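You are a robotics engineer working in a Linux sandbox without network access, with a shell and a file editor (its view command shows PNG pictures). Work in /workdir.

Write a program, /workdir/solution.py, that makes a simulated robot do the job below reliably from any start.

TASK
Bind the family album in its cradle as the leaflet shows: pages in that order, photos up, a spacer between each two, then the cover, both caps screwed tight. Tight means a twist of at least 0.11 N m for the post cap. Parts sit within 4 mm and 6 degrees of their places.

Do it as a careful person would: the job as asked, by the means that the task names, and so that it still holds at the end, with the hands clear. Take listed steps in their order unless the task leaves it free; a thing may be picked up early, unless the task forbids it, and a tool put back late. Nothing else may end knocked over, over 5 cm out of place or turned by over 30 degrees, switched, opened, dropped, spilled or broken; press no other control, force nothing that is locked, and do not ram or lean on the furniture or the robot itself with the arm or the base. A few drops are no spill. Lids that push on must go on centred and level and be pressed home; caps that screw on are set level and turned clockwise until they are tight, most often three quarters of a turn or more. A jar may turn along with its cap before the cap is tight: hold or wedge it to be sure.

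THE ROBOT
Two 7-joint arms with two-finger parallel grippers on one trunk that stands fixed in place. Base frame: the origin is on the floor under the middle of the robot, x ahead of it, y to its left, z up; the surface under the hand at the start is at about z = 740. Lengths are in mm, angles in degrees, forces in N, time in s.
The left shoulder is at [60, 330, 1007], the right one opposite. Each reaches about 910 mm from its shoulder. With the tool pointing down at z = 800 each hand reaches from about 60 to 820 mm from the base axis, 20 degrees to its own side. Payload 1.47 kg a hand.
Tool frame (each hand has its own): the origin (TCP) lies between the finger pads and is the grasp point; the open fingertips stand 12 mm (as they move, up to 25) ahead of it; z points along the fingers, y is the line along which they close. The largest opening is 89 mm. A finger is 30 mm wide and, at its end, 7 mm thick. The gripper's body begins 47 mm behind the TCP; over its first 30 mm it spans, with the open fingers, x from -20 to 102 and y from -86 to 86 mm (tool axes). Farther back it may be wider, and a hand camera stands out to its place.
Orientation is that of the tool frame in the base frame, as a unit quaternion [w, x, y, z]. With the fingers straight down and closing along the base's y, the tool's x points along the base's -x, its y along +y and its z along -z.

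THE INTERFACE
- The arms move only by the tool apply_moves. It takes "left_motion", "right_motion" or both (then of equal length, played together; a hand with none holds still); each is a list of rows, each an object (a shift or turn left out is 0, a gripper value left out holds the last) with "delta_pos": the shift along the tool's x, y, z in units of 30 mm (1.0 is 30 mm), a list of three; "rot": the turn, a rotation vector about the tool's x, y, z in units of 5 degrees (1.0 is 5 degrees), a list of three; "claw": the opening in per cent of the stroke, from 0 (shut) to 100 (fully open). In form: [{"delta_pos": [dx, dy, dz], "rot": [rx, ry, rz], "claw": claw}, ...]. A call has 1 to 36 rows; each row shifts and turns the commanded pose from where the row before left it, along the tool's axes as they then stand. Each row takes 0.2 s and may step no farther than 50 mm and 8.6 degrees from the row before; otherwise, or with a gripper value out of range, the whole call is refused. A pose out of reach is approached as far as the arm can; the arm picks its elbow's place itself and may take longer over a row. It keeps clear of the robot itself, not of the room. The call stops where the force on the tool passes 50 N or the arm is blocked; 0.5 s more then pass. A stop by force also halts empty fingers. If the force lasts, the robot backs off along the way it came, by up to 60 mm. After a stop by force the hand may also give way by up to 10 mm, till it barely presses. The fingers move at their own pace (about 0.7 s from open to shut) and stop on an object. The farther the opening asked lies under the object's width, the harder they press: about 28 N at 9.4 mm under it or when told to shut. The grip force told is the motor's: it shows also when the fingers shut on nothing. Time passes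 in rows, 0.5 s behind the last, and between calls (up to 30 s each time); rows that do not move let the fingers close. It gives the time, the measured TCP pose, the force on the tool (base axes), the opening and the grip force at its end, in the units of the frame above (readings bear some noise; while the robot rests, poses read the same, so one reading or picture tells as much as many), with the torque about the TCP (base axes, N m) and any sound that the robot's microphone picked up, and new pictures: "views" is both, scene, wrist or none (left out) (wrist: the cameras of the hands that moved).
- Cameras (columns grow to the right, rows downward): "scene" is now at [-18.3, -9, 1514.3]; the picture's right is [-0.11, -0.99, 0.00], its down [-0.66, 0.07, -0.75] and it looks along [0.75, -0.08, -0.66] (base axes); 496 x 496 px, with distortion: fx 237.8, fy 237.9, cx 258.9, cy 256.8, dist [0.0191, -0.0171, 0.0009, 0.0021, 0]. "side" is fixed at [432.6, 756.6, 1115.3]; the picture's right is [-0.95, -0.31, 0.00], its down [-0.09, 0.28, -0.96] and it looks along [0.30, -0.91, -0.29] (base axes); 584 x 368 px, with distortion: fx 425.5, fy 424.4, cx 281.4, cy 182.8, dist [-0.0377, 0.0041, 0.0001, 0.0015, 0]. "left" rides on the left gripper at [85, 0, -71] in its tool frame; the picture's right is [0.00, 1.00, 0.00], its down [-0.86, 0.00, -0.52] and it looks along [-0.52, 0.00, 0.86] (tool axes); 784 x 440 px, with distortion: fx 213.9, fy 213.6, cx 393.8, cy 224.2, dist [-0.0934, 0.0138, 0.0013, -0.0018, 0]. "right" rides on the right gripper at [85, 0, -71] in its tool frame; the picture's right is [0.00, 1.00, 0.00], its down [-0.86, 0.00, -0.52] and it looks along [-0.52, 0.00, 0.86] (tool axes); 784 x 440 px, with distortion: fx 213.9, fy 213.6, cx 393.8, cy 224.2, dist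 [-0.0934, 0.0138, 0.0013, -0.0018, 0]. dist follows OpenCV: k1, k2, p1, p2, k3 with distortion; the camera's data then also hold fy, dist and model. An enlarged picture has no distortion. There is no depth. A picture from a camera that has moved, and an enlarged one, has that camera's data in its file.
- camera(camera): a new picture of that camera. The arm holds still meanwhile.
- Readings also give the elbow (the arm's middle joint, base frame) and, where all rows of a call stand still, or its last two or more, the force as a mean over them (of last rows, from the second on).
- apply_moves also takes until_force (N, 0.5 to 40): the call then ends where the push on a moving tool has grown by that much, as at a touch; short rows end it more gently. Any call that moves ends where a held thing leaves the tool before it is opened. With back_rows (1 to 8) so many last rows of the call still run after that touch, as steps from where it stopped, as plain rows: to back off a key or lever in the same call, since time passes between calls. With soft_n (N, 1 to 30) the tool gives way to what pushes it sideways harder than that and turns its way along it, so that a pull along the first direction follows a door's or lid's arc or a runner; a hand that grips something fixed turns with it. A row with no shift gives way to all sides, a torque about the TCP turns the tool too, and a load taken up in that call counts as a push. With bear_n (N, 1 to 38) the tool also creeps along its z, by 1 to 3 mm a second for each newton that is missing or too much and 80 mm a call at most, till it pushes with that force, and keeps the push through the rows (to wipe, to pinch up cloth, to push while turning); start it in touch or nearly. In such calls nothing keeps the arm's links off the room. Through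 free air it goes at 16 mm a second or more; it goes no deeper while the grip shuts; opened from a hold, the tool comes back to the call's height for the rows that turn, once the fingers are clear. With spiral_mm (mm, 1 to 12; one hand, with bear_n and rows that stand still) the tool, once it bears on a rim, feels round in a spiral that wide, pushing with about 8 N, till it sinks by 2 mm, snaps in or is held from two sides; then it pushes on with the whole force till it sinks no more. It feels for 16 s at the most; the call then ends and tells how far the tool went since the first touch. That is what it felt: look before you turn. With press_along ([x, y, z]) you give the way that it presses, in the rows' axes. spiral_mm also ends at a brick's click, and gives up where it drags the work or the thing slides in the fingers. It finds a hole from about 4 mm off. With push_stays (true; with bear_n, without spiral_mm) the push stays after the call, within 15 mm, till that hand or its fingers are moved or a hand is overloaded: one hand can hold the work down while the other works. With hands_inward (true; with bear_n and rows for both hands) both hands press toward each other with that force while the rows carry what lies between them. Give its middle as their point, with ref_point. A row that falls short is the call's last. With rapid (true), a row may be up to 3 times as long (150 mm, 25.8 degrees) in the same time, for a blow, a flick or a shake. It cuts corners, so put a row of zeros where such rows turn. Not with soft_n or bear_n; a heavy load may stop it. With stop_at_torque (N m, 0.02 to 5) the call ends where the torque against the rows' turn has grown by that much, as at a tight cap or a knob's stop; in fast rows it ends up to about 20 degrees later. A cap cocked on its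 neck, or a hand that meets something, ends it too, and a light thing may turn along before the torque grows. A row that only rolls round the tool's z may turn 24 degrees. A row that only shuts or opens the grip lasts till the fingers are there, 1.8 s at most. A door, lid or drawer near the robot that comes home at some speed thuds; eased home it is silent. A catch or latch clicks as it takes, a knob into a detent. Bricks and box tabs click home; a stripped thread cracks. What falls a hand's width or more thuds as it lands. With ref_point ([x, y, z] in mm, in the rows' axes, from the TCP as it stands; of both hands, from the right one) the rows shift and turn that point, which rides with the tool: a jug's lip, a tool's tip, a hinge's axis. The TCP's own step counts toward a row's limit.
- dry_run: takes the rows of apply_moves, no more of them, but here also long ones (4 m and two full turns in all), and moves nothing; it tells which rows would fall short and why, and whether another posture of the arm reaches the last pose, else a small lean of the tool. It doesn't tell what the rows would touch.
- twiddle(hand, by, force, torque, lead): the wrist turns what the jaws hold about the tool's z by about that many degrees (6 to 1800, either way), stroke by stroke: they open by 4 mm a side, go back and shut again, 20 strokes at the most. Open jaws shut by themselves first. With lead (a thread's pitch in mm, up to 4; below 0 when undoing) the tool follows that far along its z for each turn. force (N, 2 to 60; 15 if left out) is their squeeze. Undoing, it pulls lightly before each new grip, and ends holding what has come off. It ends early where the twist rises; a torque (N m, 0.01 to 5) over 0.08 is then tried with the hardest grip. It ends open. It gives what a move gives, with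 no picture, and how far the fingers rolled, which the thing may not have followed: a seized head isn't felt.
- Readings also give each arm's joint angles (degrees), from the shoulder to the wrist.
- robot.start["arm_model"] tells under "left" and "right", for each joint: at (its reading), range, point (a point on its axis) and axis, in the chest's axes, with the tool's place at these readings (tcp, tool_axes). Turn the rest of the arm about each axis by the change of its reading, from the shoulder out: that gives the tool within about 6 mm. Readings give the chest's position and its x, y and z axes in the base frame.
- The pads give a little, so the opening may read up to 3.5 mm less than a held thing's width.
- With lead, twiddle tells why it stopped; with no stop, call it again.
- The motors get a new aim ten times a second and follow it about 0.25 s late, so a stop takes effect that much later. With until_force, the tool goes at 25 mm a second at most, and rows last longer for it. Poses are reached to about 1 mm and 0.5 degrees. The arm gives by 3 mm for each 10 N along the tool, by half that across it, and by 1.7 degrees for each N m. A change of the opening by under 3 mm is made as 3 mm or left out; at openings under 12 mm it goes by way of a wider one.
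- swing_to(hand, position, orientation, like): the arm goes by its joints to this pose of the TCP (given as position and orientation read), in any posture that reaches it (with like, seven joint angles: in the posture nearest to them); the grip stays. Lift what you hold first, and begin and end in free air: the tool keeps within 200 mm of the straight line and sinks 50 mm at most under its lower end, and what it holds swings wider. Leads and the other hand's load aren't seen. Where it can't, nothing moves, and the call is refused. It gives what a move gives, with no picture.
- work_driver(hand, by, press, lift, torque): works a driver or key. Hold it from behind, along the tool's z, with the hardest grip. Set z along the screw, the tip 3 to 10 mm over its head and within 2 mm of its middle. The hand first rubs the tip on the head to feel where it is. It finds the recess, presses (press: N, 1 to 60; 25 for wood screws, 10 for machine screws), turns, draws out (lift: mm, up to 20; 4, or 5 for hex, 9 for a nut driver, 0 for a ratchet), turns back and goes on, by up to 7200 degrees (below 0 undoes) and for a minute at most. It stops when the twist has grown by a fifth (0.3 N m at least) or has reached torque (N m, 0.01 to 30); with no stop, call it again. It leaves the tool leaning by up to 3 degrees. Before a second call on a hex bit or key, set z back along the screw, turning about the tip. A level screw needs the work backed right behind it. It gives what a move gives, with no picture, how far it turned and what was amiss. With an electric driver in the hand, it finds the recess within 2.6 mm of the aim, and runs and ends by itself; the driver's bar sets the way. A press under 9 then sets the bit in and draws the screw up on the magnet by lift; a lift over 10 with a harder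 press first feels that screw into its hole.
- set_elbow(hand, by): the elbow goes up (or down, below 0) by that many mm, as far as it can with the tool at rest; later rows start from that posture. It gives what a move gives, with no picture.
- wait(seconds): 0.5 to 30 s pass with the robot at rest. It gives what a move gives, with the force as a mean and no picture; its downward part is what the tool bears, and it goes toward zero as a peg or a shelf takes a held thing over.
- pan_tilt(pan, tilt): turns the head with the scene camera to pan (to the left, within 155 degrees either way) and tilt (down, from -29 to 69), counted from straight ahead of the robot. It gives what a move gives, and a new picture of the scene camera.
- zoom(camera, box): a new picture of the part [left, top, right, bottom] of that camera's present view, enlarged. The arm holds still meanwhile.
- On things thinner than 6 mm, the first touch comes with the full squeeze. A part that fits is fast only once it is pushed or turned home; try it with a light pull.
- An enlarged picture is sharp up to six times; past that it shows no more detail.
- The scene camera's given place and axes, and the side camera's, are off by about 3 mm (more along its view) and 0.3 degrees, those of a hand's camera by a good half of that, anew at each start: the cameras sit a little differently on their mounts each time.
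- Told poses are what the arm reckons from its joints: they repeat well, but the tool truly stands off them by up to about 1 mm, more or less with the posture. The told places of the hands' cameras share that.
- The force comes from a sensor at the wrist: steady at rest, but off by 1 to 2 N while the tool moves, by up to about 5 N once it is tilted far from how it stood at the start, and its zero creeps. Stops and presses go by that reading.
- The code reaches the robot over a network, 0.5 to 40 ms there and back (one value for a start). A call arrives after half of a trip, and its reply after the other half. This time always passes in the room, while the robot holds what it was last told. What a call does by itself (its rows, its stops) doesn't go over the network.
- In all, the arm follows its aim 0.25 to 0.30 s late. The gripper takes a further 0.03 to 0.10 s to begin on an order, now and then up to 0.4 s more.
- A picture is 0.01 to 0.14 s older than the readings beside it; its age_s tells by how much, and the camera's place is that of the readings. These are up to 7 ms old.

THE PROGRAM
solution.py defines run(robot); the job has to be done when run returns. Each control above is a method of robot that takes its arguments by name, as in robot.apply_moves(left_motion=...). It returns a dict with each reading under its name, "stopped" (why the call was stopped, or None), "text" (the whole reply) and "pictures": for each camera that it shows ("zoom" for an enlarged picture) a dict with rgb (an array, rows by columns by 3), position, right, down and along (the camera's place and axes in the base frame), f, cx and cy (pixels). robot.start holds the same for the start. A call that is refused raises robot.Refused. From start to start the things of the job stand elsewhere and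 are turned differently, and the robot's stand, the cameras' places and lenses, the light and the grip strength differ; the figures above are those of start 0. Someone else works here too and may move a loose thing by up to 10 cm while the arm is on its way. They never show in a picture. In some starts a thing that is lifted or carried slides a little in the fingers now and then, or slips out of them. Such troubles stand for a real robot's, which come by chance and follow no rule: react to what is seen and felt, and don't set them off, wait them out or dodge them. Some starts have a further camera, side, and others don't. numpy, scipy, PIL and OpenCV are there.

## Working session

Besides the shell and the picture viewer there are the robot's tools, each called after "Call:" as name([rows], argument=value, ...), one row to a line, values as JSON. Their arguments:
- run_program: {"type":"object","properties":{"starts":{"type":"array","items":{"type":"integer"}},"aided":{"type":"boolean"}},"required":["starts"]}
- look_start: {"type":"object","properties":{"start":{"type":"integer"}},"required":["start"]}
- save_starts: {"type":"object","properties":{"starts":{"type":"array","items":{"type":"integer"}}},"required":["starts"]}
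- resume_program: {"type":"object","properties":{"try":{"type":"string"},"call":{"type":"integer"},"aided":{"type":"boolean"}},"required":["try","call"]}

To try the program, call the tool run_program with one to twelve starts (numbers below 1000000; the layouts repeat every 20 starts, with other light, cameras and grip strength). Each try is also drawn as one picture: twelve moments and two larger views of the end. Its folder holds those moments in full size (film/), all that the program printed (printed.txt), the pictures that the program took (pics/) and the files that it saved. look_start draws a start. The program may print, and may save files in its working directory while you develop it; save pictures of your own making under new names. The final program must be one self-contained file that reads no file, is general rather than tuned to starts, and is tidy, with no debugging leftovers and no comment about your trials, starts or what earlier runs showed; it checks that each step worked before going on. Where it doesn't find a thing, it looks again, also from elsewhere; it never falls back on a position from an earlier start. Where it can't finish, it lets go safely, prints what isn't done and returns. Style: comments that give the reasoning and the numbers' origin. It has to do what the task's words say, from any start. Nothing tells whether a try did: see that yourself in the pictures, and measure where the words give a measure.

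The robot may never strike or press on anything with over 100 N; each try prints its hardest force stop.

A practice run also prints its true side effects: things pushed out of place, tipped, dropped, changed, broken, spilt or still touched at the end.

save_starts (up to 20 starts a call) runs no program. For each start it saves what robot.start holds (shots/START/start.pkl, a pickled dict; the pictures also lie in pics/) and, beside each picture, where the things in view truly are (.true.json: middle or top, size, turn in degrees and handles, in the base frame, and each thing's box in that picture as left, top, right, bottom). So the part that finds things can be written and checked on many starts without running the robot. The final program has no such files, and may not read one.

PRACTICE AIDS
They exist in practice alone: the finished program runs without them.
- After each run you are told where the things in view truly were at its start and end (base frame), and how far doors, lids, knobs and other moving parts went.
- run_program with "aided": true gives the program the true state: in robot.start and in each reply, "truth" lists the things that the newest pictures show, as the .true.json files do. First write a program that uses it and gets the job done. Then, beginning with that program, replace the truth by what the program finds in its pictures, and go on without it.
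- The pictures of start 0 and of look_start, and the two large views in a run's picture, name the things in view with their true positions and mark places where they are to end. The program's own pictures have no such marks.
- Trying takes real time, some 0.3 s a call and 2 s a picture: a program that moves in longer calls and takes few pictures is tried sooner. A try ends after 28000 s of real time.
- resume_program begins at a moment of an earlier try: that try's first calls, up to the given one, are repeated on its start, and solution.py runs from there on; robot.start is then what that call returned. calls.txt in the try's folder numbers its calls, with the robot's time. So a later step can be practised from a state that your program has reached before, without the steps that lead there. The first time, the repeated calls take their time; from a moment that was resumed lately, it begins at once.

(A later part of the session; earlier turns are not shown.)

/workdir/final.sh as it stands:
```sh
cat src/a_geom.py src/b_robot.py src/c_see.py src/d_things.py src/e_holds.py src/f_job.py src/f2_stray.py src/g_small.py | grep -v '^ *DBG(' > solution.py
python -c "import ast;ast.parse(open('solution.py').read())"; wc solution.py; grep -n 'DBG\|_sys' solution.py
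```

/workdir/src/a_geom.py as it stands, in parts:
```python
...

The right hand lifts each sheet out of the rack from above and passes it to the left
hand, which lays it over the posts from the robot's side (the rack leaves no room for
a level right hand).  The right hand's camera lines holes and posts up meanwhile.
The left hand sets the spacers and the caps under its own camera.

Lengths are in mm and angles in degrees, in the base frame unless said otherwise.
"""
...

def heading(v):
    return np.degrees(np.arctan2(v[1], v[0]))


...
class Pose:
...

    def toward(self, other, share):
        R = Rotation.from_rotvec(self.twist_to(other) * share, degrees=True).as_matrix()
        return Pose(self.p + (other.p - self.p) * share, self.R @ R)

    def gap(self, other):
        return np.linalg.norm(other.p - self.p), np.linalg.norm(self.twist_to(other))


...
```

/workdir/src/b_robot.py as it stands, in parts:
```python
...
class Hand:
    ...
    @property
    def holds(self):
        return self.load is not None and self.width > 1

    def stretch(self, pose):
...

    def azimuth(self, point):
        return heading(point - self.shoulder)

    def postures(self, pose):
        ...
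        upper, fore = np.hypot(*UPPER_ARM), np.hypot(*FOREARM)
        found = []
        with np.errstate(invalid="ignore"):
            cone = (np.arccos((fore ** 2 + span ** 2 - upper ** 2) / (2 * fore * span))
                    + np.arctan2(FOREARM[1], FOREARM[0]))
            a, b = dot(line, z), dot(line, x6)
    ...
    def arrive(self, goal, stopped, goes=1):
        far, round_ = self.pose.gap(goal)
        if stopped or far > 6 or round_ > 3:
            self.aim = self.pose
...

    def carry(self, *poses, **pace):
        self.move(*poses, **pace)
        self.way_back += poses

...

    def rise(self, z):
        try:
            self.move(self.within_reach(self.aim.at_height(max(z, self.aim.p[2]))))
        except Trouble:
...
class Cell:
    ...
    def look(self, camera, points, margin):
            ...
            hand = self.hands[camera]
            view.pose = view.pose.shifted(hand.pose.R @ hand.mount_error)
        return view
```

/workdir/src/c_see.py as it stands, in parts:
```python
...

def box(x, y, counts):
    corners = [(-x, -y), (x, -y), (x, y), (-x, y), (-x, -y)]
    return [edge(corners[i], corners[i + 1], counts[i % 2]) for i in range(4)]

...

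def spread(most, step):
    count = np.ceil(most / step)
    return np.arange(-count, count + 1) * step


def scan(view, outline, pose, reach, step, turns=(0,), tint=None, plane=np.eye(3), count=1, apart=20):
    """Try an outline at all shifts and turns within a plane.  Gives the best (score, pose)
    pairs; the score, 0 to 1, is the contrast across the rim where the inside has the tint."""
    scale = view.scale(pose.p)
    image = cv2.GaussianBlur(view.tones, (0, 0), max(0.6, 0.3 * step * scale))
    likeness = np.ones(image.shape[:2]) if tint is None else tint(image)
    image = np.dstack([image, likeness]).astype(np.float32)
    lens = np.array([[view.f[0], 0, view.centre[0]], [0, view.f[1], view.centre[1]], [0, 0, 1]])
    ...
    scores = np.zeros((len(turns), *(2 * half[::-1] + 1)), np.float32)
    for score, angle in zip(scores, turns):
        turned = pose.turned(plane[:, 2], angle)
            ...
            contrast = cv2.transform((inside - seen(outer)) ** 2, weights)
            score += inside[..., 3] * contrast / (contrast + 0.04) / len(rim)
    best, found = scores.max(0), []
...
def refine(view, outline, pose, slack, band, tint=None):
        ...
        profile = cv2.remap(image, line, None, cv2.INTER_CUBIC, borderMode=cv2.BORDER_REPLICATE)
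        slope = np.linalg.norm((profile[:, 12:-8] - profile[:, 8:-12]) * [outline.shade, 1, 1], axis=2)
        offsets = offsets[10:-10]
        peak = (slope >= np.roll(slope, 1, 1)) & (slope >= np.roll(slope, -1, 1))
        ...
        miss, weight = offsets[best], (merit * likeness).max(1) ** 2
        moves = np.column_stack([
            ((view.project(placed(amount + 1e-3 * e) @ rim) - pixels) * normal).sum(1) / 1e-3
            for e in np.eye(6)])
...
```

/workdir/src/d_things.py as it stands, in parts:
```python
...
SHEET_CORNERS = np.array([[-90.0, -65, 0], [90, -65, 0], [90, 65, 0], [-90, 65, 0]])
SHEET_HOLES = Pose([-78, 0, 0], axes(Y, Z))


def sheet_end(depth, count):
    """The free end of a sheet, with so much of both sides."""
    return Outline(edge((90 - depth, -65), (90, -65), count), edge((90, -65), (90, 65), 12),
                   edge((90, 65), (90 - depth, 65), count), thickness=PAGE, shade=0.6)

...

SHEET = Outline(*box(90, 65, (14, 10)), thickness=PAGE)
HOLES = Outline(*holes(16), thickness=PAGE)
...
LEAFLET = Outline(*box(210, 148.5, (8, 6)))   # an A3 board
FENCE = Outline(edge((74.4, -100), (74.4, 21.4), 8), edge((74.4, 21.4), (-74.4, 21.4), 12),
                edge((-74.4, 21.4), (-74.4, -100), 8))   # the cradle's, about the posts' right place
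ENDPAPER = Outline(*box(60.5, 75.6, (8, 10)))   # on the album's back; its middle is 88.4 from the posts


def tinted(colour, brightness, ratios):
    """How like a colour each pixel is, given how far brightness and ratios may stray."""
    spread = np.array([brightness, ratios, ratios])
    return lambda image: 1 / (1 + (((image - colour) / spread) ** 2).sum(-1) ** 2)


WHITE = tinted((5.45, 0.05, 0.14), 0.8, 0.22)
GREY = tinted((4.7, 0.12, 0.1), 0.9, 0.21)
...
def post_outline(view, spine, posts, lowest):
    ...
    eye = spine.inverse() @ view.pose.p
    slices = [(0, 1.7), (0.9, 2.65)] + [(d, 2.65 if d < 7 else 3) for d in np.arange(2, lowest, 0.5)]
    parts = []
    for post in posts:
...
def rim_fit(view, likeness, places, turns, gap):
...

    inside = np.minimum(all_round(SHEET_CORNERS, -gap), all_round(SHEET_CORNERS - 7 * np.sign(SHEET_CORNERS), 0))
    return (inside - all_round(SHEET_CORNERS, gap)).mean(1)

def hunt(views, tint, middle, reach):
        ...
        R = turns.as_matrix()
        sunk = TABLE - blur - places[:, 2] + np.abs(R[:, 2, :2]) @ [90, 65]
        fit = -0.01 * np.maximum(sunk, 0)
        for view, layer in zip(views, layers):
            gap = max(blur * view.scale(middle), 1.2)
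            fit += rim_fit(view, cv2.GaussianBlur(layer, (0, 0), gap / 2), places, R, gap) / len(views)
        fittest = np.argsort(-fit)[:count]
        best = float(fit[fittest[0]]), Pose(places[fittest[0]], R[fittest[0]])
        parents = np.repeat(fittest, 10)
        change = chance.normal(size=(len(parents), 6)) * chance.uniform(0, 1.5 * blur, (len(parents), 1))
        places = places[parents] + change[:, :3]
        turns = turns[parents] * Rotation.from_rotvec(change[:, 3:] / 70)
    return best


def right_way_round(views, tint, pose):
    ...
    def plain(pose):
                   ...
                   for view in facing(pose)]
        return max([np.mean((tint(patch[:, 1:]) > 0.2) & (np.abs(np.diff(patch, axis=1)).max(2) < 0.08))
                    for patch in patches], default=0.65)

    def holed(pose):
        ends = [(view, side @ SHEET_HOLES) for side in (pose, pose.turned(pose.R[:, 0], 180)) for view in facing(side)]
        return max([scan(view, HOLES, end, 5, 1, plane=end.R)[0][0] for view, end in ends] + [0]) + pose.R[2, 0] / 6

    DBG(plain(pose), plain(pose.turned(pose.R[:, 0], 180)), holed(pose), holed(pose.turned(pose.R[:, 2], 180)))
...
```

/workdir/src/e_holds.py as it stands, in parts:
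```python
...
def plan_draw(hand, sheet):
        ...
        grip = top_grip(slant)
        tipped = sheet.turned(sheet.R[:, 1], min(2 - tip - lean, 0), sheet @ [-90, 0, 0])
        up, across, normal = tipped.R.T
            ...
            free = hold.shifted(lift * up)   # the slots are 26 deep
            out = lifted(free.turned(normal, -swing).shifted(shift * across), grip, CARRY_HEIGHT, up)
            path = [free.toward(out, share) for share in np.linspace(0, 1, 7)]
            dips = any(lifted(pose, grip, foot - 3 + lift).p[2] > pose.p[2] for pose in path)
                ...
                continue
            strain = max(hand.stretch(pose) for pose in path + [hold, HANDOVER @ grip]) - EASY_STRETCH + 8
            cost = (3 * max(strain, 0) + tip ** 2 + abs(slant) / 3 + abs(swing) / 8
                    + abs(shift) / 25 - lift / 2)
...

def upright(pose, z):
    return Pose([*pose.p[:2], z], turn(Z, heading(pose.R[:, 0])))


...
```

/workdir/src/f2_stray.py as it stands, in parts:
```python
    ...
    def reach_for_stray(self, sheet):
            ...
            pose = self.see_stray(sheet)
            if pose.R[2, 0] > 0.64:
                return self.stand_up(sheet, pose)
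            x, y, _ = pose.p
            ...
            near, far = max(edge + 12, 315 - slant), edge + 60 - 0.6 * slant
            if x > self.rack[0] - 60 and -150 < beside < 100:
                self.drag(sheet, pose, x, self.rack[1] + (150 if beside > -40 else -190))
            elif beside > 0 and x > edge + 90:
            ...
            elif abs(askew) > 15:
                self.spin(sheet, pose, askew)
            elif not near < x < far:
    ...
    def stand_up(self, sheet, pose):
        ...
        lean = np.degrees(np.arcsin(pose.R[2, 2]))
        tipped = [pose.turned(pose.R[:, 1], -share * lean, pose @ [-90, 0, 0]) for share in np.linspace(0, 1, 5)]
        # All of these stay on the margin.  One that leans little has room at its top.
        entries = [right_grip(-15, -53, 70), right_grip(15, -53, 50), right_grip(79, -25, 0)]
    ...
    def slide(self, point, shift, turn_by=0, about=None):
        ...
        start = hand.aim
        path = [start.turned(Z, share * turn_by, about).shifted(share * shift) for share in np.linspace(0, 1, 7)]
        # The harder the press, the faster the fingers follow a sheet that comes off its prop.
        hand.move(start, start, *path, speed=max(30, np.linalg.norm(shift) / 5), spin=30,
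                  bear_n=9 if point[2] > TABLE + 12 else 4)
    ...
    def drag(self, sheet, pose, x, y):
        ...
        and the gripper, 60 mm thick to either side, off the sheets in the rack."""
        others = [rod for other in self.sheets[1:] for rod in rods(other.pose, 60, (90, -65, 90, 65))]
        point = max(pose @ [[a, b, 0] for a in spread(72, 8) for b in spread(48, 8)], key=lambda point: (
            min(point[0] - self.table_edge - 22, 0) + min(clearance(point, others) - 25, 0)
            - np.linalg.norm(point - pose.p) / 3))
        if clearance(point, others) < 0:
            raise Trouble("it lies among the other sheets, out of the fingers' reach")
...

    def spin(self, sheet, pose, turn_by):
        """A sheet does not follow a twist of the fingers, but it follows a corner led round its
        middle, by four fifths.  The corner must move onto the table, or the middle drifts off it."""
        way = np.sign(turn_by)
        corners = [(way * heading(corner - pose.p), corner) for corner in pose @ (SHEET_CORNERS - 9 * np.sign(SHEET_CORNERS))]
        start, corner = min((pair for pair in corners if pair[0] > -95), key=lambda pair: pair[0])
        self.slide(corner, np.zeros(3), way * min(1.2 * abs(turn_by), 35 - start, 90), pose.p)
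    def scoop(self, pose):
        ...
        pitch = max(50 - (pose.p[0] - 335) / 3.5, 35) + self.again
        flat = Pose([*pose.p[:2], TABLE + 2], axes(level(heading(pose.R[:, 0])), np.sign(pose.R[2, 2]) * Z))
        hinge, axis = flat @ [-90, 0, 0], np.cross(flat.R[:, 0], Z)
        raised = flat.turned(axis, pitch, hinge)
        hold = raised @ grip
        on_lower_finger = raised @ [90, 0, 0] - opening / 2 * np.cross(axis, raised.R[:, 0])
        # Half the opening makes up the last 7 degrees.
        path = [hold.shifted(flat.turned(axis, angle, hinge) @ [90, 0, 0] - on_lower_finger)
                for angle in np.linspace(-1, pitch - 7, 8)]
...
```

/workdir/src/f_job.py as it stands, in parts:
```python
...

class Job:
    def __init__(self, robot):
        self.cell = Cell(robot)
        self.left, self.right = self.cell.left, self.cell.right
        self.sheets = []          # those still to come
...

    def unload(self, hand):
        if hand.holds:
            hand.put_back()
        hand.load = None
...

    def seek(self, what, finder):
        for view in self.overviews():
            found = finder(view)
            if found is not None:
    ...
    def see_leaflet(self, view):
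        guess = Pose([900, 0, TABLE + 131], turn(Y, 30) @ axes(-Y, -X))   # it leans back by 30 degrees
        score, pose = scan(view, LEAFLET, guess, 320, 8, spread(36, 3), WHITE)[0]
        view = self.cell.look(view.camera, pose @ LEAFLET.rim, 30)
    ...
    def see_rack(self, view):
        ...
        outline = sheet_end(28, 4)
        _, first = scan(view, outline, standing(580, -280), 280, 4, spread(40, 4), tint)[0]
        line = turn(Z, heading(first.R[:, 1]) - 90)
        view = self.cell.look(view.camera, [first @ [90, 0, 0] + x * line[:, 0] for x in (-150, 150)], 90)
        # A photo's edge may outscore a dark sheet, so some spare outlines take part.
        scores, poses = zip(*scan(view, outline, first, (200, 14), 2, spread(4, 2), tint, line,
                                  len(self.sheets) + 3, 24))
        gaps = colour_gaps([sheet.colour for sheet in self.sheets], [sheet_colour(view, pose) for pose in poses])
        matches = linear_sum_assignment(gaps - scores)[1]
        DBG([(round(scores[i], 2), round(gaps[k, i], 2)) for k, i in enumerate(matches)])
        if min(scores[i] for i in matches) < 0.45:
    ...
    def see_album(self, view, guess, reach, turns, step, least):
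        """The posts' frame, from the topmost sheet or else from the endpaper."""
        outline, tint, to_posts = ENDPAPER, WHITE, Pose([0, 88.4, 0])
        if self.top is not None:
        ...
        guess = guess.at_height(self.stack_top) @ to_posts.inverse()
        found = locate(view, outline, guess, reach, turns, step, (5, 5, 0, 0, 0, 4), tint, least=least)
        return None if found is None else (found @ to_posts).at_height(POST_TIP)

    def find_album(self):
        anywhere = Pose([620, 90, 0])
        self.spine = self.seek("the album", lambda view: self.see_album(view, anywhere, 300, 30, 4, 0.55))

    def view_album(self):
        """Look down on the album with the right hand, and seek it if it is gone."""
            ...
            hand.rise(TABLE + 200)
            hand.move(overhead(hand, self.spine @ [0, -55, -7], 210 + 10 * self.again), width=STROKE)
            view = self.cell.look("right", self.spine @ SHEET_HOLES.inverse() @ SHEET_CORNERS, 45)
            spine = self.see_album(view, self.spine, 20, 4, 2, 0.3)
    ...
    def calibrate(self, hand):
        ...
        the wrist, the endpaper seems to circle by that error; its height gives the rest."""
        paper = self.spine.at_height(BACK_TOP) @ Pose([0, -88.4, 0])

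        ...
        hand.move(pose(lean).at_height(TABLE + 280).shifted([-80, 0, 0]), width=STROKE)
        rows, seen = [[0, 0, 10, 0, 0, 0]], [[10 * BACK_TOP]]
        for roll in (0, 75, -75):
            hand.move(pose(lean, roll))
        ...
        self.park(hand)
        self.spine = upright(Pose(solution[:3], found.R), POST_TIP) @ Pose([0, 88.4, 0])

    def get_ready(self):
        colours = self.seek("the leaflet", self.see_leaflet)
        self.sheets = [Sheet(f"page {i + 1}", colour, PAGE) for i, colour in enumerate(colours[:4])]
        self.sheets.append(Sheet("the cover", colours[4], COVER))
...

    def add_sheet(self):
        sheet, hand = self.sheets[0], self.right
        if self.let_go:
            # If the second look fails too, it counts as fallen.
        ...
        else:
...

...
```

```bash
cd /workdir && cp -r src bak/src_097 && cp solution.py bak/solution_097_clean.py && cat > e8.py <<'EOF'
from ed import edit
edit('a_geom.py',
('''The right hand lifts each sheet out of the rack from above and passes it to the left
hand, which lays it over the posts from the robot's side (the rack leaves no room for
a level right hand).  The right hand's camera lines holes and posts up meanwhile.
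The left hand sets the spacers and the caps under its own camera.

Lengths''','''The colours on the leaflet give the order of the sheets.  The right hand lifts each one
out of the rack from above and passes it to the left hand, which lays it over the posts
from the robot's side (the rack leaves no room for a level right hand).  The right hand's
camera lines holes and posts up meanwhile.  The left hand sets the spacers and the caps
under its own camera.

Things are found by fitting their outlines to pictures, first from the head and again
from close by just before each grip, since they may be moved at any time.  Every step
ends with a check.  After any trouble the hands put back what they hold and the step
begins afresh with a new look; what has fallen on the table is taken up there.

Lengths'''),
('''def heading(v):
''','''def heading(v):
    """A vector's direction on the map: 0 ahead of the robot, 90 to its left."""
'''),
('''    def toward(self, other, share):
''','''    def toward(self, other, share):
        """This share of the straight way to the other pose."""
'''),
('''    def gap(self, other):
''','''    def gap(self, other):
        """The distance and the angle to the other pose."""
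'''))

edit('b_robot.py',
('''    def holds(self):
''','''    def holds(self):
        """The thinnest part keeps the fingers 2 mm apart."""
'''),
('''    def azimuth(self, point):
''','''    def azimuth(self, point):
        """The heading from the shoulder: with its camera on that side a hand reaches farthest."""
'''),
('''        far, round_ = self.pose.gap(goal)
''','''        """Poses are reached to 1 mm and half a degree; six times that means the arm is short."""
        far, round_ = self.pose.gap(goal)
'''),
('''    def carry(self, *poses, **pace):
''','''    def carry(self, *poses, **pace):
        """Move, and note the way for putting the load back."""
'''),
('''    def rise(self, z):
''','''    def rise(self, z):
        """Go up to this height at least."""
'''),
('''            view.pose = view.pose.shifted(hand.pose.R @ hand.mount_error)
        return view

''','''            view.pose = view.pose.shifted(hand.pose.R @ hand.mount_error)
        return view
'''))

edit('c_see.py',
('''def box(x, y, counts):
''','''def box(x, y, counts):
    """The rim of an oblong with these half sides."""
'''),
('''def spread(most, step):
''','''def spread(most, step):
    """Even steps to both sides of zero."""
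'''),
('''def scan(view, outline, pose, reach, step, turns=(0,), tint=None, plane=np.eye(3), count=1, apart=20):
    """Try an outline at all shifts and turns within a plane.  Gives the best (score, pose)
    pairs; the score, 0 to 1, is the contrast across the rim where the inside has the tint."""''',
'''def scan(view, outline, pose, reach, step, turns=(0,), tint=None, plane=np.eye(3),
         count=1, apart=20):
    """Try an outline at all shifts and turns within a plane.  Gives the best (score, pose)
    pairs; the score, 0 to 1, is the contrast across the rim where the inside has the tint.

    A step of a fifth in the tones counts half.  So a thing in plain view scores over 0.5,
    and callers ask for less where part of the rim is hidden or lies on its own colour."""'''),
('''    for score, angle in zip(scores, turns):''','''    for k, angle in enumerate(turns):'''),
('''            score += inside''','''            scores[k] += inside'''),
('''        slope = np.linalg.norm((profile[:, 12:-8] - profile[:, 8:-12]) * [outline.shade, 1, 1], axis=2)
''','''        change = profile[:, 12:-8] - profile[:, 8:-12]   # over one pixel
        slope = np.linalg.norm(change * [outline.shade, 1, 1], axis=2)
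'''),
('''        moves = np.column_stack([
''','''        # One least-squares step; going the whole slack costs as much as missing by a pixel.
        moves = np.column_stack([
'''))

edit('d_things.py',
('''SHEET_HOLES = Pose([-78, 0, 0], axes(Y, Z))
''','''SHEET_HOLES = Pose([-78, 0, 0], axes(Y, Z))
FREE_END, HOLED_END = 90 * X, -90 * X


def corners_within(inset):
    return SHEET_CORNERS - inset * np.sign(SHEET_CORNERS)
'''),
('''SHEET = Outline(*box(90, 65''','''# The outlines have the parts' own measures; the last numbers count the points on a rim.
SHEET = Outline(*box(90, 65'''),
('''FENCE = Outline(edge((74.4, -100), (74.4, 21.4), 8), edge((74.4, 21.4), (-74.4, 21.4), 12),
                edge((-74.4, 21.4), (-74.4, -100), 8))   # the cradle's, about the posts' right place
ENDPAPER = Outline(*box(60.5, 75.6, (8, 10)))   # on the album's back; its middle is 88.4 from the posts
''','''# The cradle's fence, drawn about the place where the posts belong.
FENCE = Outline(edge((74.4, -100), (74.4, 21.4), 8), edge((74.4, 21.4), (-74.4, 21.4), 12),
                edge((-74.4, 21.4), (-74.4, -100), 8))
ENDPAPER = Outline(*box(60.5, 75.6, (8, 10)))   # on the album's back
ENDPAPER_POSTS = Pose([0, 88.4, 0])             # the posts' frame in the endpaper's
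'''),
('''    spread = np.array([brightness, ratios, ratios])
    return lambda image: 1 / (1 + (((image - colour) / spread) ** 2).sum(-1) ** 2)


WHITE''','''    leeway = np.array([brightness, ratios, ratios])
    return lambda image: 1 / (1 + (((image - colour) / leeway) ** 2).sum(-1) ** 2)


# The materials' tones in warm room light (5.6 is full white), with leeway for other light.
WHITE'''),
('''    slices = [(0, 1.7), (0.9, 2.65)] + [(d, 2.65 if d < 7 else 3) for d in np.arange(2, lowest, 0.5)]
''','''    slices = [(0, 1.7), (0.9, 2.65)]   # (depth, radius): the chamfered tip, then thread and shaft
    slices += [(depth, 2.65 if depth < 7 else 3) for depth in np.arange(2, lowest, 0.5)]
'''),
('''    inside = np.minimum(all_round(SHEET_CORNERS, -gap), all_round(SHEET_CORNERS - 7 * np.sign(SHEET_CORNERS), 0))
''','''    inside = np.minimum(all_round(SHEET_CORNERS, -gap), all_round(corners_within(7), 0))
'''),
('''        sunk = TABLE - blur - places[:, 2] + np.abs(R[:, 2, :2]) @ [90, 65]
''','''        sunk = TABLE - blur - places[:, 2] + np.abs(R[:, 2, :2]) @ [90, 65]   # into the table
'''),
('''            fit += rim_fit(view, cv2.GaussianBlur(layer, (0, 0), gap / 2), places, R, gap) / len(views)
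''','''            blurred = cv2.GaussianBlur(layer, (0, 0), gap / 2)
            fit += rim_fit(view, blurred, places, R, gap) / len(views)
'''),
('''        change = chance.normal(size=(len(parents), 6)) * chance.uniform(0, 1.5 * blur, (len(parents), 1))
        places = places[parents] + change[:, :3]
        turns = turns[parents] * Rotation.from_rotvec(change[:, 3:] / 70)
''','''        change = chance.normal(size=(len(parents), 6))
        change *= chance.uniform(0, 1.5 * blur, (len(parents), 1))
        places = places[parents] + change[:, :3]
        turns = turns[parents] * Rotation.from_rotvec(change[:, 3:] / 70)   # moves the rim as far
'''),
('''        return max([np.mean((tint(patch[:, 1:]) > 0.2) & (np.abs(np.diff(patch, axis=1)).max(2) < 0.08))
                    for patch in patches], default=0.65)
''','''        even = [(tint(patch[:, 1:]) > 0.2) & (np.abs(np.diff(patch, axis=1)).max(2) < 0.08)
                for patch in patches]
        return max(map(np.mean, even), default=0.65)   # unseen: between a photo side and a back
'''),
('''        ends = [(view, side @ SHEET_HOLES) for side in (pose, pose.turned(pose.R[:, 0], 180)) for view in facing(side)]
        return max([scan(view, HOLES, end, 5, 1, plane=end.R)[0][0] for view, end in ends] + [0]) + pose.R[2, 0] / 6
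''','''        ends = [side @ SHEET_HOLES for side in (pose, pose.turned(pose.R[:, 0], 180))]
        scores = [scan(view, HOLES, end, 5, 1, plane=end.R)[0][0]
                  for end in ends for view in facing(end)]
        return max(scores, default=0) + pose.R[2, 0] / 6
'''))

edit('e_holds.py',
('''sheet @ [-90, 0, 0])''','''sheet @ HOLED_END)'''),
('''            out = lifted(free.turned(normal, -swing).shifted(shift * across), grip, CARRY_HEIGHT, up)
''','''            swung = free.turned(normal, -swing).shifted(shift * across)
            out = lifted(swung, grip, CARRY_HEIGHT, up)
'''),
('''            strain = max(hand.stretch(pose) for pose in path + [hold, HANDOVER @ grip]) - EASY_STRETCH + 8
''','''            strain = max(map(hand.stretch, path + [hold, HANDOVER @ grip])) - EASY_STRETCH + 8
            # Reach comes first; within it, the plainest way.
'''),
('''def upright(pose, z):
''','''def upright(pose, z):
    """The pose set level at this height."""
'''))

edit('f_job.py',
('''class Job:
''','''class Job:
    """The steps of the job, and what is known about the things so far."""

'''),
('''    def unload(self, hand):
''','''    def unload(self, hand):
        """Open the fingers just enough to come free, so they push nothing beside them."""
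'''),
('''    def seek(self, what, finder):
''','''    def seek(self, what, finder):
        """What the finder makes of the first overview in which it sees the thing."""
'''),
('''        guess = Pose([900, 0, TABLE + 131], turn(Y, 30) @ axes(-Y, -X))   # it leans back by 30 degrees
''','''        """It stands somewhere behind the work and leans back by 30 degrees."""
        guess = Pose([900, 0, TABLE + 131], turn(Y, 30) @ axes(-Y, -X))
'''),
('''        _, first = scan(view, outline, standing(580, -280), 280, 4, spread(40, 4), tint)[0]
''','''        anywhere = standing(580, -280)   # the search covers all that the right hand reaches
        _, first = scan(view, outline, anywhere, 280, 4, spread(40, 4), tint)[0]
'''),
('''        view = self.cell.look(view.camera, [first @ [90, 0, 0] + x * line[:, 0] for x in (-150, 150)], 90)
''','''        ends = [first @ FREE_END + x * line[:, 0] for x in (-150, 150)]
        view = self.cell.look(view.camera, ends, 90)
'''),
('''        gaps = colour_gaps([sheet.colour for sheet in self.sheets], [sheet_colour(view, pose) for pose in poses])
''','''        gaps = colour_gaps([sheet.colour for sheet in self.sheets],
                           [sheet_colour(view, pose) for pose in poses])
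'''),
('''ENDPAPER, WHITE, Pose([0, 88.4, 0])''','''ENDPAPER, WHITE, ENDPAPER_POSTS'''),
('''        found = locate(view, outline, guess, reach, turns, step, (5, 5, 0, 0, 0, 4), tint, least=least)
''','''        found = locate(view, outline, guess, reach, turns, step, (5, 5, 0, 0, 0, 4), tint,
                       least=least)
'''),
('''        self.spine = self.seek("the album", lambda view: self.see_album(view, anywhere, 300, 30, 4, 0.55))
''','''        self.spine = self.seek("the album",
                               lambda view: self.see_album(view, anywhere, 300, 30, 4, 0.55))
'''),
('''            hand.move(overhead(hand, self.spine @ [0, -55, -7], 210 + 10 * self.again), width=STROKE)
''','''            lookout = overhead(hand, self.spine @ [0, -55, -7], 210 + 10 * self.again)
            hand.move(lookout, width=STROKE)
'''),
('''self.spine.at_height(BACK_TOP) @ Pose([0, -88.4, 0])''','''self.spine.at_height(BACK_TOP) @ ENDPAPER_POSTS.inverse()'''),
('''        rows, seen = [[0, 0, 10, 0, 0, 0]], [[10 * BACK_TOP]]
''','''        # Unknowns: the endpaper's place and the camera's error.  The height is known well.
        rows, seen = [[0, 0, 10, 0, 0, 0]], [[10 * BACK_TOP]]
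'''),
('''POST_TIP) @ Pose([0, 88.4, 0])''','''POST_TIP) @ ENDPAPER_POSTS'''),
('''    def get_ready(self):
''','''    def get_ready(self):
        """Read the leaflet, find tray and album, and true up both hands' cameras."""
'''),
('''    def add_sheet(self):
''','''    def add_sheet(self):
        """Lay the next sheet; after trouble, go on from where it is by then."""
'''),
('''        lookout = (sheet.pose @ grip).shifted(75 * Z + 35 * sheet.pose.R[:, 2]).turned(sheet.pose.R[:, 1], -15)
''','''        _, across, normal = sheet.pose.R.T
        lookout = (sheet.pose @ grip).shifted(75 * Z + 35 * normal).turned(across, -15)
'''),
('''(pose @ [90, 0, 0])[2]) * Z)''','''(pose @ FREE_END)[2]) * Z)'''),
('''        tops = np.array([(pose.inverse() @ other.pose @ [90, 0, 0])[2] for other in self.sheets[1:]])
''','''        tops = np.array([(pose.inverse() @ other.pose @ FREE_END)[2] for other in self.sheets[1:]])
'''),
('''        if sheet.lost_at is None and self.again > 4:
            sheet.lost_at = self.rack
        astray = sheet.pose is None and sheet.lost_at is not None
        grip, hold, free, out = self.reach_for_stray(sheet) if astray else self.reach_into_rack(sheet)
''','''        if sheet.lost_at is None and self.again > 4:
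            sheet.lost_at = self.rack   # not in a slot, it may lie near by
        astray = sheet.pose is None and sheet.lost_at is not None
        reach = self.reach_for_stray if astray else self.reach_into_rack
        grip, hold, free, out = reach(sheet)
'''),
('''        hand.carry(*[hand.within_reach(lifted(near.toward(offer, share), grip, CARRY_HEIGHT - 20 * share ** 2))
                     for share in np.linspace(0, 0.9, 10)])
''','''        path = [lifted(near.toward(offer, share), grip, CARRY_HEIGHT - 20 * share ** 2)
                for share in np.linspace(0, 0.9, 10)]
        hand.carry(*map(hand.within_reach, path))
'''),
('''            pose = locate(view, SHEET, guess, 36, 20, 3, (5, 5, 1, 0, 0, 4), sheet.tint, guess.R, 0.27)
''','''            pose = locate(view, SHEET, guess, 36, 20, 3, (5, 5, 1, 0, 0, 4),
                          sheet.tint, guess.R, 0.27)
'''),
('''            hand.move(*[self.over_posts(sheet, POST_TIP + 25, aside) for aside in (0, -38)], speed=40)
''','''            above, beside = (self.over_posts(sheet, POST_TIP + 25, aside) for aside in (0, -38))
            hand.move(above, beside, speed=40)
'''),
('''    def lay_sheet(self, sheet):
        left, right = self.left, self.right
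''','''    def lay_sheet(self, sheet):
        """The sheet first waits 38 mm aside, where it leaves the posts in the camera's view."""
        left, right = self.left, self.right
'''),
('''            home = locate(view, FENCE, guess, (6, 22), 3, 2, (3, 3, 0, 0, 0, 3), pale_wood, least=0.35)
''','''            home = locate(view, FENCE, guess, (6, 22), 3, 2, (3, 3, 0, 0, 0, 3), pale_wood,
                          least=0.35)
'''),
('''            if creep > -1.5 - 0.3 * pushes:
''','''            if creep > -1.5 - 0.3 * pushes:   # well within the 4 mm that the task allows
'''),
('''            self.nudge(self.right, *(home @ [[0, y - 168, -1] for y in (creep - 8, 1.5)]), heading(home.R[:, 1]))
''','''            start, end = home @ [[0, y - 168, -1] for y in (creep - 8, 1.5)]
            self.nudge(self.right, start, end, heading(home.R[:, 1]))
'''))

edit('f2_stray.py',
('''        tipped = [pose.turned(pose.R[:, 1], -share * lean, pose @ [-90, 0, 0]) for share in np.linspace(0, 1, 5)]
''','''        tipped = [pose.turned(pose.R[:, 1], angle, pose @ HOLED_END)
                  for angle in np.linspace(0, -lean, 5)]
'''),
('''            if pose.R[2, 0] > 0.64:
''','''            if pose.R[2, 0] > 0.64:   # steeper than 40 degrees
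'''),
('''            if x > self.rack[0] - 60 and -150 < beside < 100:
''','''            if x > self.rack[0] - 60 and -150 < beside < 100:   # on or behind the rack
'''),
('''                self.spin(sheet, pose, askew)''','''                self.spin(pose, askew)'''),
('''    def spin(self, sheet, pose, turn_by):
        """A sheet does not follow a twist of the fingers, but it follows a corner led round its
        middle, by four fifths.  The corner must move onto the table, or the middle drifts off it."""
''','''    def spin(self, pose, turn_by):
        """A sheet does not follow a twist of the fingers, but it follows a corner led round
        its middle, by four fifths.  That corner must move onto the table, or the middle
        drifts off it."""
'''),
('''        corners = [(way * heading(corner - pose.p), corner) for corner in pose @ (SHEET_CORNERS - 9 * np.sign(SHEET_CORNERS))]
''','''        corners = [(way * heading(corner - pose.p), corner) for corner in pose @ corners_within(9)]
'''),
('''        path = [start.turned(Z, share * turn_by, about).shifted(share * shift) for share in np.linspace(0, 1, 7)]
''','''        path = [start.turned(Z, share * turn_by, about).shifted(share * shift)
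                for share in np.linspace(0, 1, 7)]
'''),
('''        others = [rod for other in self.sheets[1:] for rod in rods(other.pose, 60, (90, -65, 90, 65))]
        point = max(pose @ [[a, b, 0] for a in spread(72, 8) for b in spread(48, 8)], key=lambda point: (
            min(point[0] - self.table_edge - 22, 0) + min(clearance(point, others) - 25, 0)
            - np.linalg.norm(point - pose.p) / 3))
''','''        others = [rods(other.pose, 60, (90, -65, 90, 65))[0] for other in self.sheets[1:]]

        def merit(point):
            return (min(point[0] - self.table_edge - 22, 0) + min(clearance(point, others) - 25, 0)
                    - np.linalg.norm(point - pose.p) / 3)

        point = max(pose @ [[a, b, 0] for a in spread(72, 8) for b in spread(48, 8)], key=merit)
'''),
('''        flat = Pose([*pose.p[:2], TABLE + 2], axes(level(heading(pose.R[:, 0])), np.sign(pose.R[2, 2]) * Z))
        hinge, axis = flat @ [-90, 0, 0], np''','''        flat = Pose([*pose.p[:2], TABLE + PAGE],
                    axes(level(heading(pose.R[:, 0])), np.sign(pose.R[2, 2]) * Z))
        hinge, axis = flat @ HOLED_END, np'''),
('''raised @ [90, 0, 0] - opening''','''raised @ FREE_END - opening'''),
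('''hinge) @ [90, 0, 0] - on_lower''','''hinge) @ FREE_END - on_lower'''))

edit('g_small.py',
('''        return max(grasps, key=lambda grasp: min(room(grasp, width, held, obstacles), 3 + self.again))
''','''        enough = 3 + self.again
        return max(grasps, key=lambda grasp: min(room(grasp, width, held, obstacles), enough))
'''),
('''        found = []
        for score, pose in scan(view, STRIP, Pose(spot + SPACER * Z), 170, 2.5, spread(90, 2.5), GREY, count=6):
''','''        found, guess = [], Pose(spot + SPACER * Z)
        for score, pose in scan(view, STRIP, guess, 170, 2.5, spread(90, 2.5), GREY, count=6):
'''),
('''    def take_spacer(self):
''','''    def take_spacer(self):
        """Across its width, at a lean with which the hand also reaches the posts."""
'''),
('''        lean = hand.least_lean(grasp, lambda lean: pinch(self.spine.p + 15 * Z, heading(self.spine.R[:, 0]), lean))
''','''        def over_posts(lean):
            return pinch(self.spine.p + 15 * Z, heading(self.spine.R[:, 0]), lean)

        lean = hand.least_lean(grasp, over_posts)
'''),
('''            raise Trouble("it is held by the very tips, and goes back on the rails for a deeper grip")
''','''            raise Trouble("it is held by the very tips; it goes on the rails for a deeper grip")
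'''),
('''    def see_held_spacer(self, reach):
''','''    def see_held_spacer(self, reach):
        """The pads fix it across its width; it may lie anywhere along and between them."""
'''),
('''        found = locate(view, HOLED_STRIP, guess, (reach, 2), 0, 1, (3, 1, 3, 0, 4, 1), GREY, guess.R, 0.3)
''','''        found = locate(view, HOLED_STRIP, guess, (reach, 2), 0, 1, (3, 1, 3, 0, 4, 1),
                       GREY, guess.R, 0.3)
'''),
('''    def add_spacer(self):
''','''    def add_spacer(self):
        """Lower a spacer well over the posts and let it slide down the rest."""
'''),
('''        found = []
        top = self.support(spot) + CAP_HEIGHT
        for score, pose in scan(view, CAP, Pose(spot).at_height(top), 170, 2.5, tint=BRASS, count=4, apart=17):
''','''        """Brass discs, but for those that are on their posts already."""
        found, guess = [], Pose(spot).at_height(self.support(spot) + CAP_HEIGHT)
        taken = self.spine @ PAIR[self.capped]
        for score, pose in scan(view, CAP, guess, 170, 2.5, tint=BRASS, count=4, apart=17):
'''),
('''            ray = pose.p - view.pose.p
            # On the cover it would lie higher, and so nearer to the camera.
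            point = next(point for z in (self.stack_top, TRAY_FLOOR, TABLE)
                         for point in [view.pose.p + ray * (z + CAP_HEIGHT - view.pose.p[2]) / ray[2]]
                         if self.support(point) >= z)
''','''            eye, ray = view.pose.p, pose.p - view.pose.p
            # On the cover it would lie higher, and so nearer to the camera.
            for z in (self.stack_top, TRAY_FLOOR, TABLE):
                point = eye + ray * (z + CAP_HEIGHT - eye[2]) / ray[2]
                if self.support(point) >= z:
                    break
'''),
('''            bound = any(np.linalg.norm((self.spine @ PAIR[i] - point)[:2]) < 12 for i in self.capped)
''','''            bound = any(np.linalg.norm((post - point)[:2]) < 12 for post in taken)
'''),
('''        facing = self.left.azimuth(post)
        return self.left.least_lean(*[lambda lean, way=way: pinch(post, facing + way, lean, 8) for way in (-45, 45)])
''','''        """The least lean with which the left hand can make a quarter turn on this post."""
        facing = self.left.azimuth(post)
        return self.left.least_lean(lambda lean: pinch(post, facing - 45, lean, 8),
                                    lambda lean: pinch(post, facing + 45, lean, 8))
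'''),
('''        ways = [way for way in np.add(ways, heading(cap.R[:, 0])) if level(way) @ level(facing) > -0.5]
''','''        ways = [way for way in np.add(ways, heading(cap.R[:, 0]))
                if level(way) @ level(facing) > -0.5]
'''),
('''        spot = max(spots, key=lambda spot: min([60] + [np.linalg.norm(spot[:2] - rod[0]) for rod in others]))
''','''        spot = max(spots, key=lambda spot: min(clearance(spot, others), 50))
'''),
('''        along = hand.azimuth(cap.p) if self.support(cap.p) != TRAY_FLOOR else heading(self.tray.R[:, 0])
''','''        in_tray = self.support(cap.p) == TRAY_FLOOR
        along = heading(self.tray.R[:, 0]) if in_tray else hand.azimuth(cap.p)
'''),
('''            hand.move(hand.aim.at_height(place(POST_TIP + 4, off).p[2]), place(POST_TIP + 3, off), speed=60)
''','''            above = place(POST_TIP + 3, off)
            hand.move(hand.aim.at_height(above.p[2] + 1), above, speed=60)
'''),
('''        rings = [radius * level(way) for radius in (1.3, 2.4) for way in (180, 0, 120, 300, 60, 240)]
''','''        rings = [radius * level(way) for radius in (1.3, 2.4)
                 for way in (180, 0, 120, 300, 60, 240)]
'''),
('''    def add_cap(self, index):
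''','''    def add_cap(self, index):
        """Set a cap on the near (0) or the far (1) post and screw it tight."""
'''),
('''        """Turn clockwise, stroke by stroke, till the twist passes 0.125 N m twice running."""
''','''        """Turn clockwise, stroke by stroke, till the twist passes 0.125 N m (the task's 0.11
        and a margin for the sensor) twice running; a single stop may be a catch in the thread."""
'''),
('''            before, stopped = stopped, hand.move(*stroke(half, -half)[1:], spin=43, stop_at_torque=0.125)
''','''            before = stopped
            stopped = hand.move(*stroke(half, -half)[1:], spin=43, stop_at_torque=0.125)
'''),
('''    steps = [("reading the leaflet and finding the album", job.get_ready), ("page 1", job.add_sheet)]
''','''    steps = [("reading the leaflet and finding the album", job.get_ready),
             ("page 1", job.add_sheet)]
'''))
EOF
python e8.py; sh final.sh; python lint.py; awk 'length>100{print FNR": "$0}' solution.py; grep -n '90, 0, 0' solution.py
```

```text
 1895 11803 93494 solution.py
unused fn run
blank runs []
```

```bash
cd /workdir && python - <<'EOF'
from ed import edit
edit('f_job.py',("# the search covers all that the right hand reaches","# the search covers the right half of the work top"))
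EOF
sh final.sh; python lint.py; python - <<'EOF'
import importlib.util
s=importlib.util.spec_from_file_location('s','/workdir/solution.py'); m=importlib.util.module_from_spec(s); s.loader.exec_module(m); print('ok', m.PAIR[[]].shape)
EOF
grep -n -i 'start [0-9]\|trial\|earlier\|\brun[s]\? \|tried\|debug\|TODO\|open(' solution.py
```

```text
 1895 11804 93493 solution.py
unused fn run
blank runs []
ok (0, 3)
652:    Its bare margin beside the holes runs from (-70, 85) to (-79, 64) in panel 2."""
```

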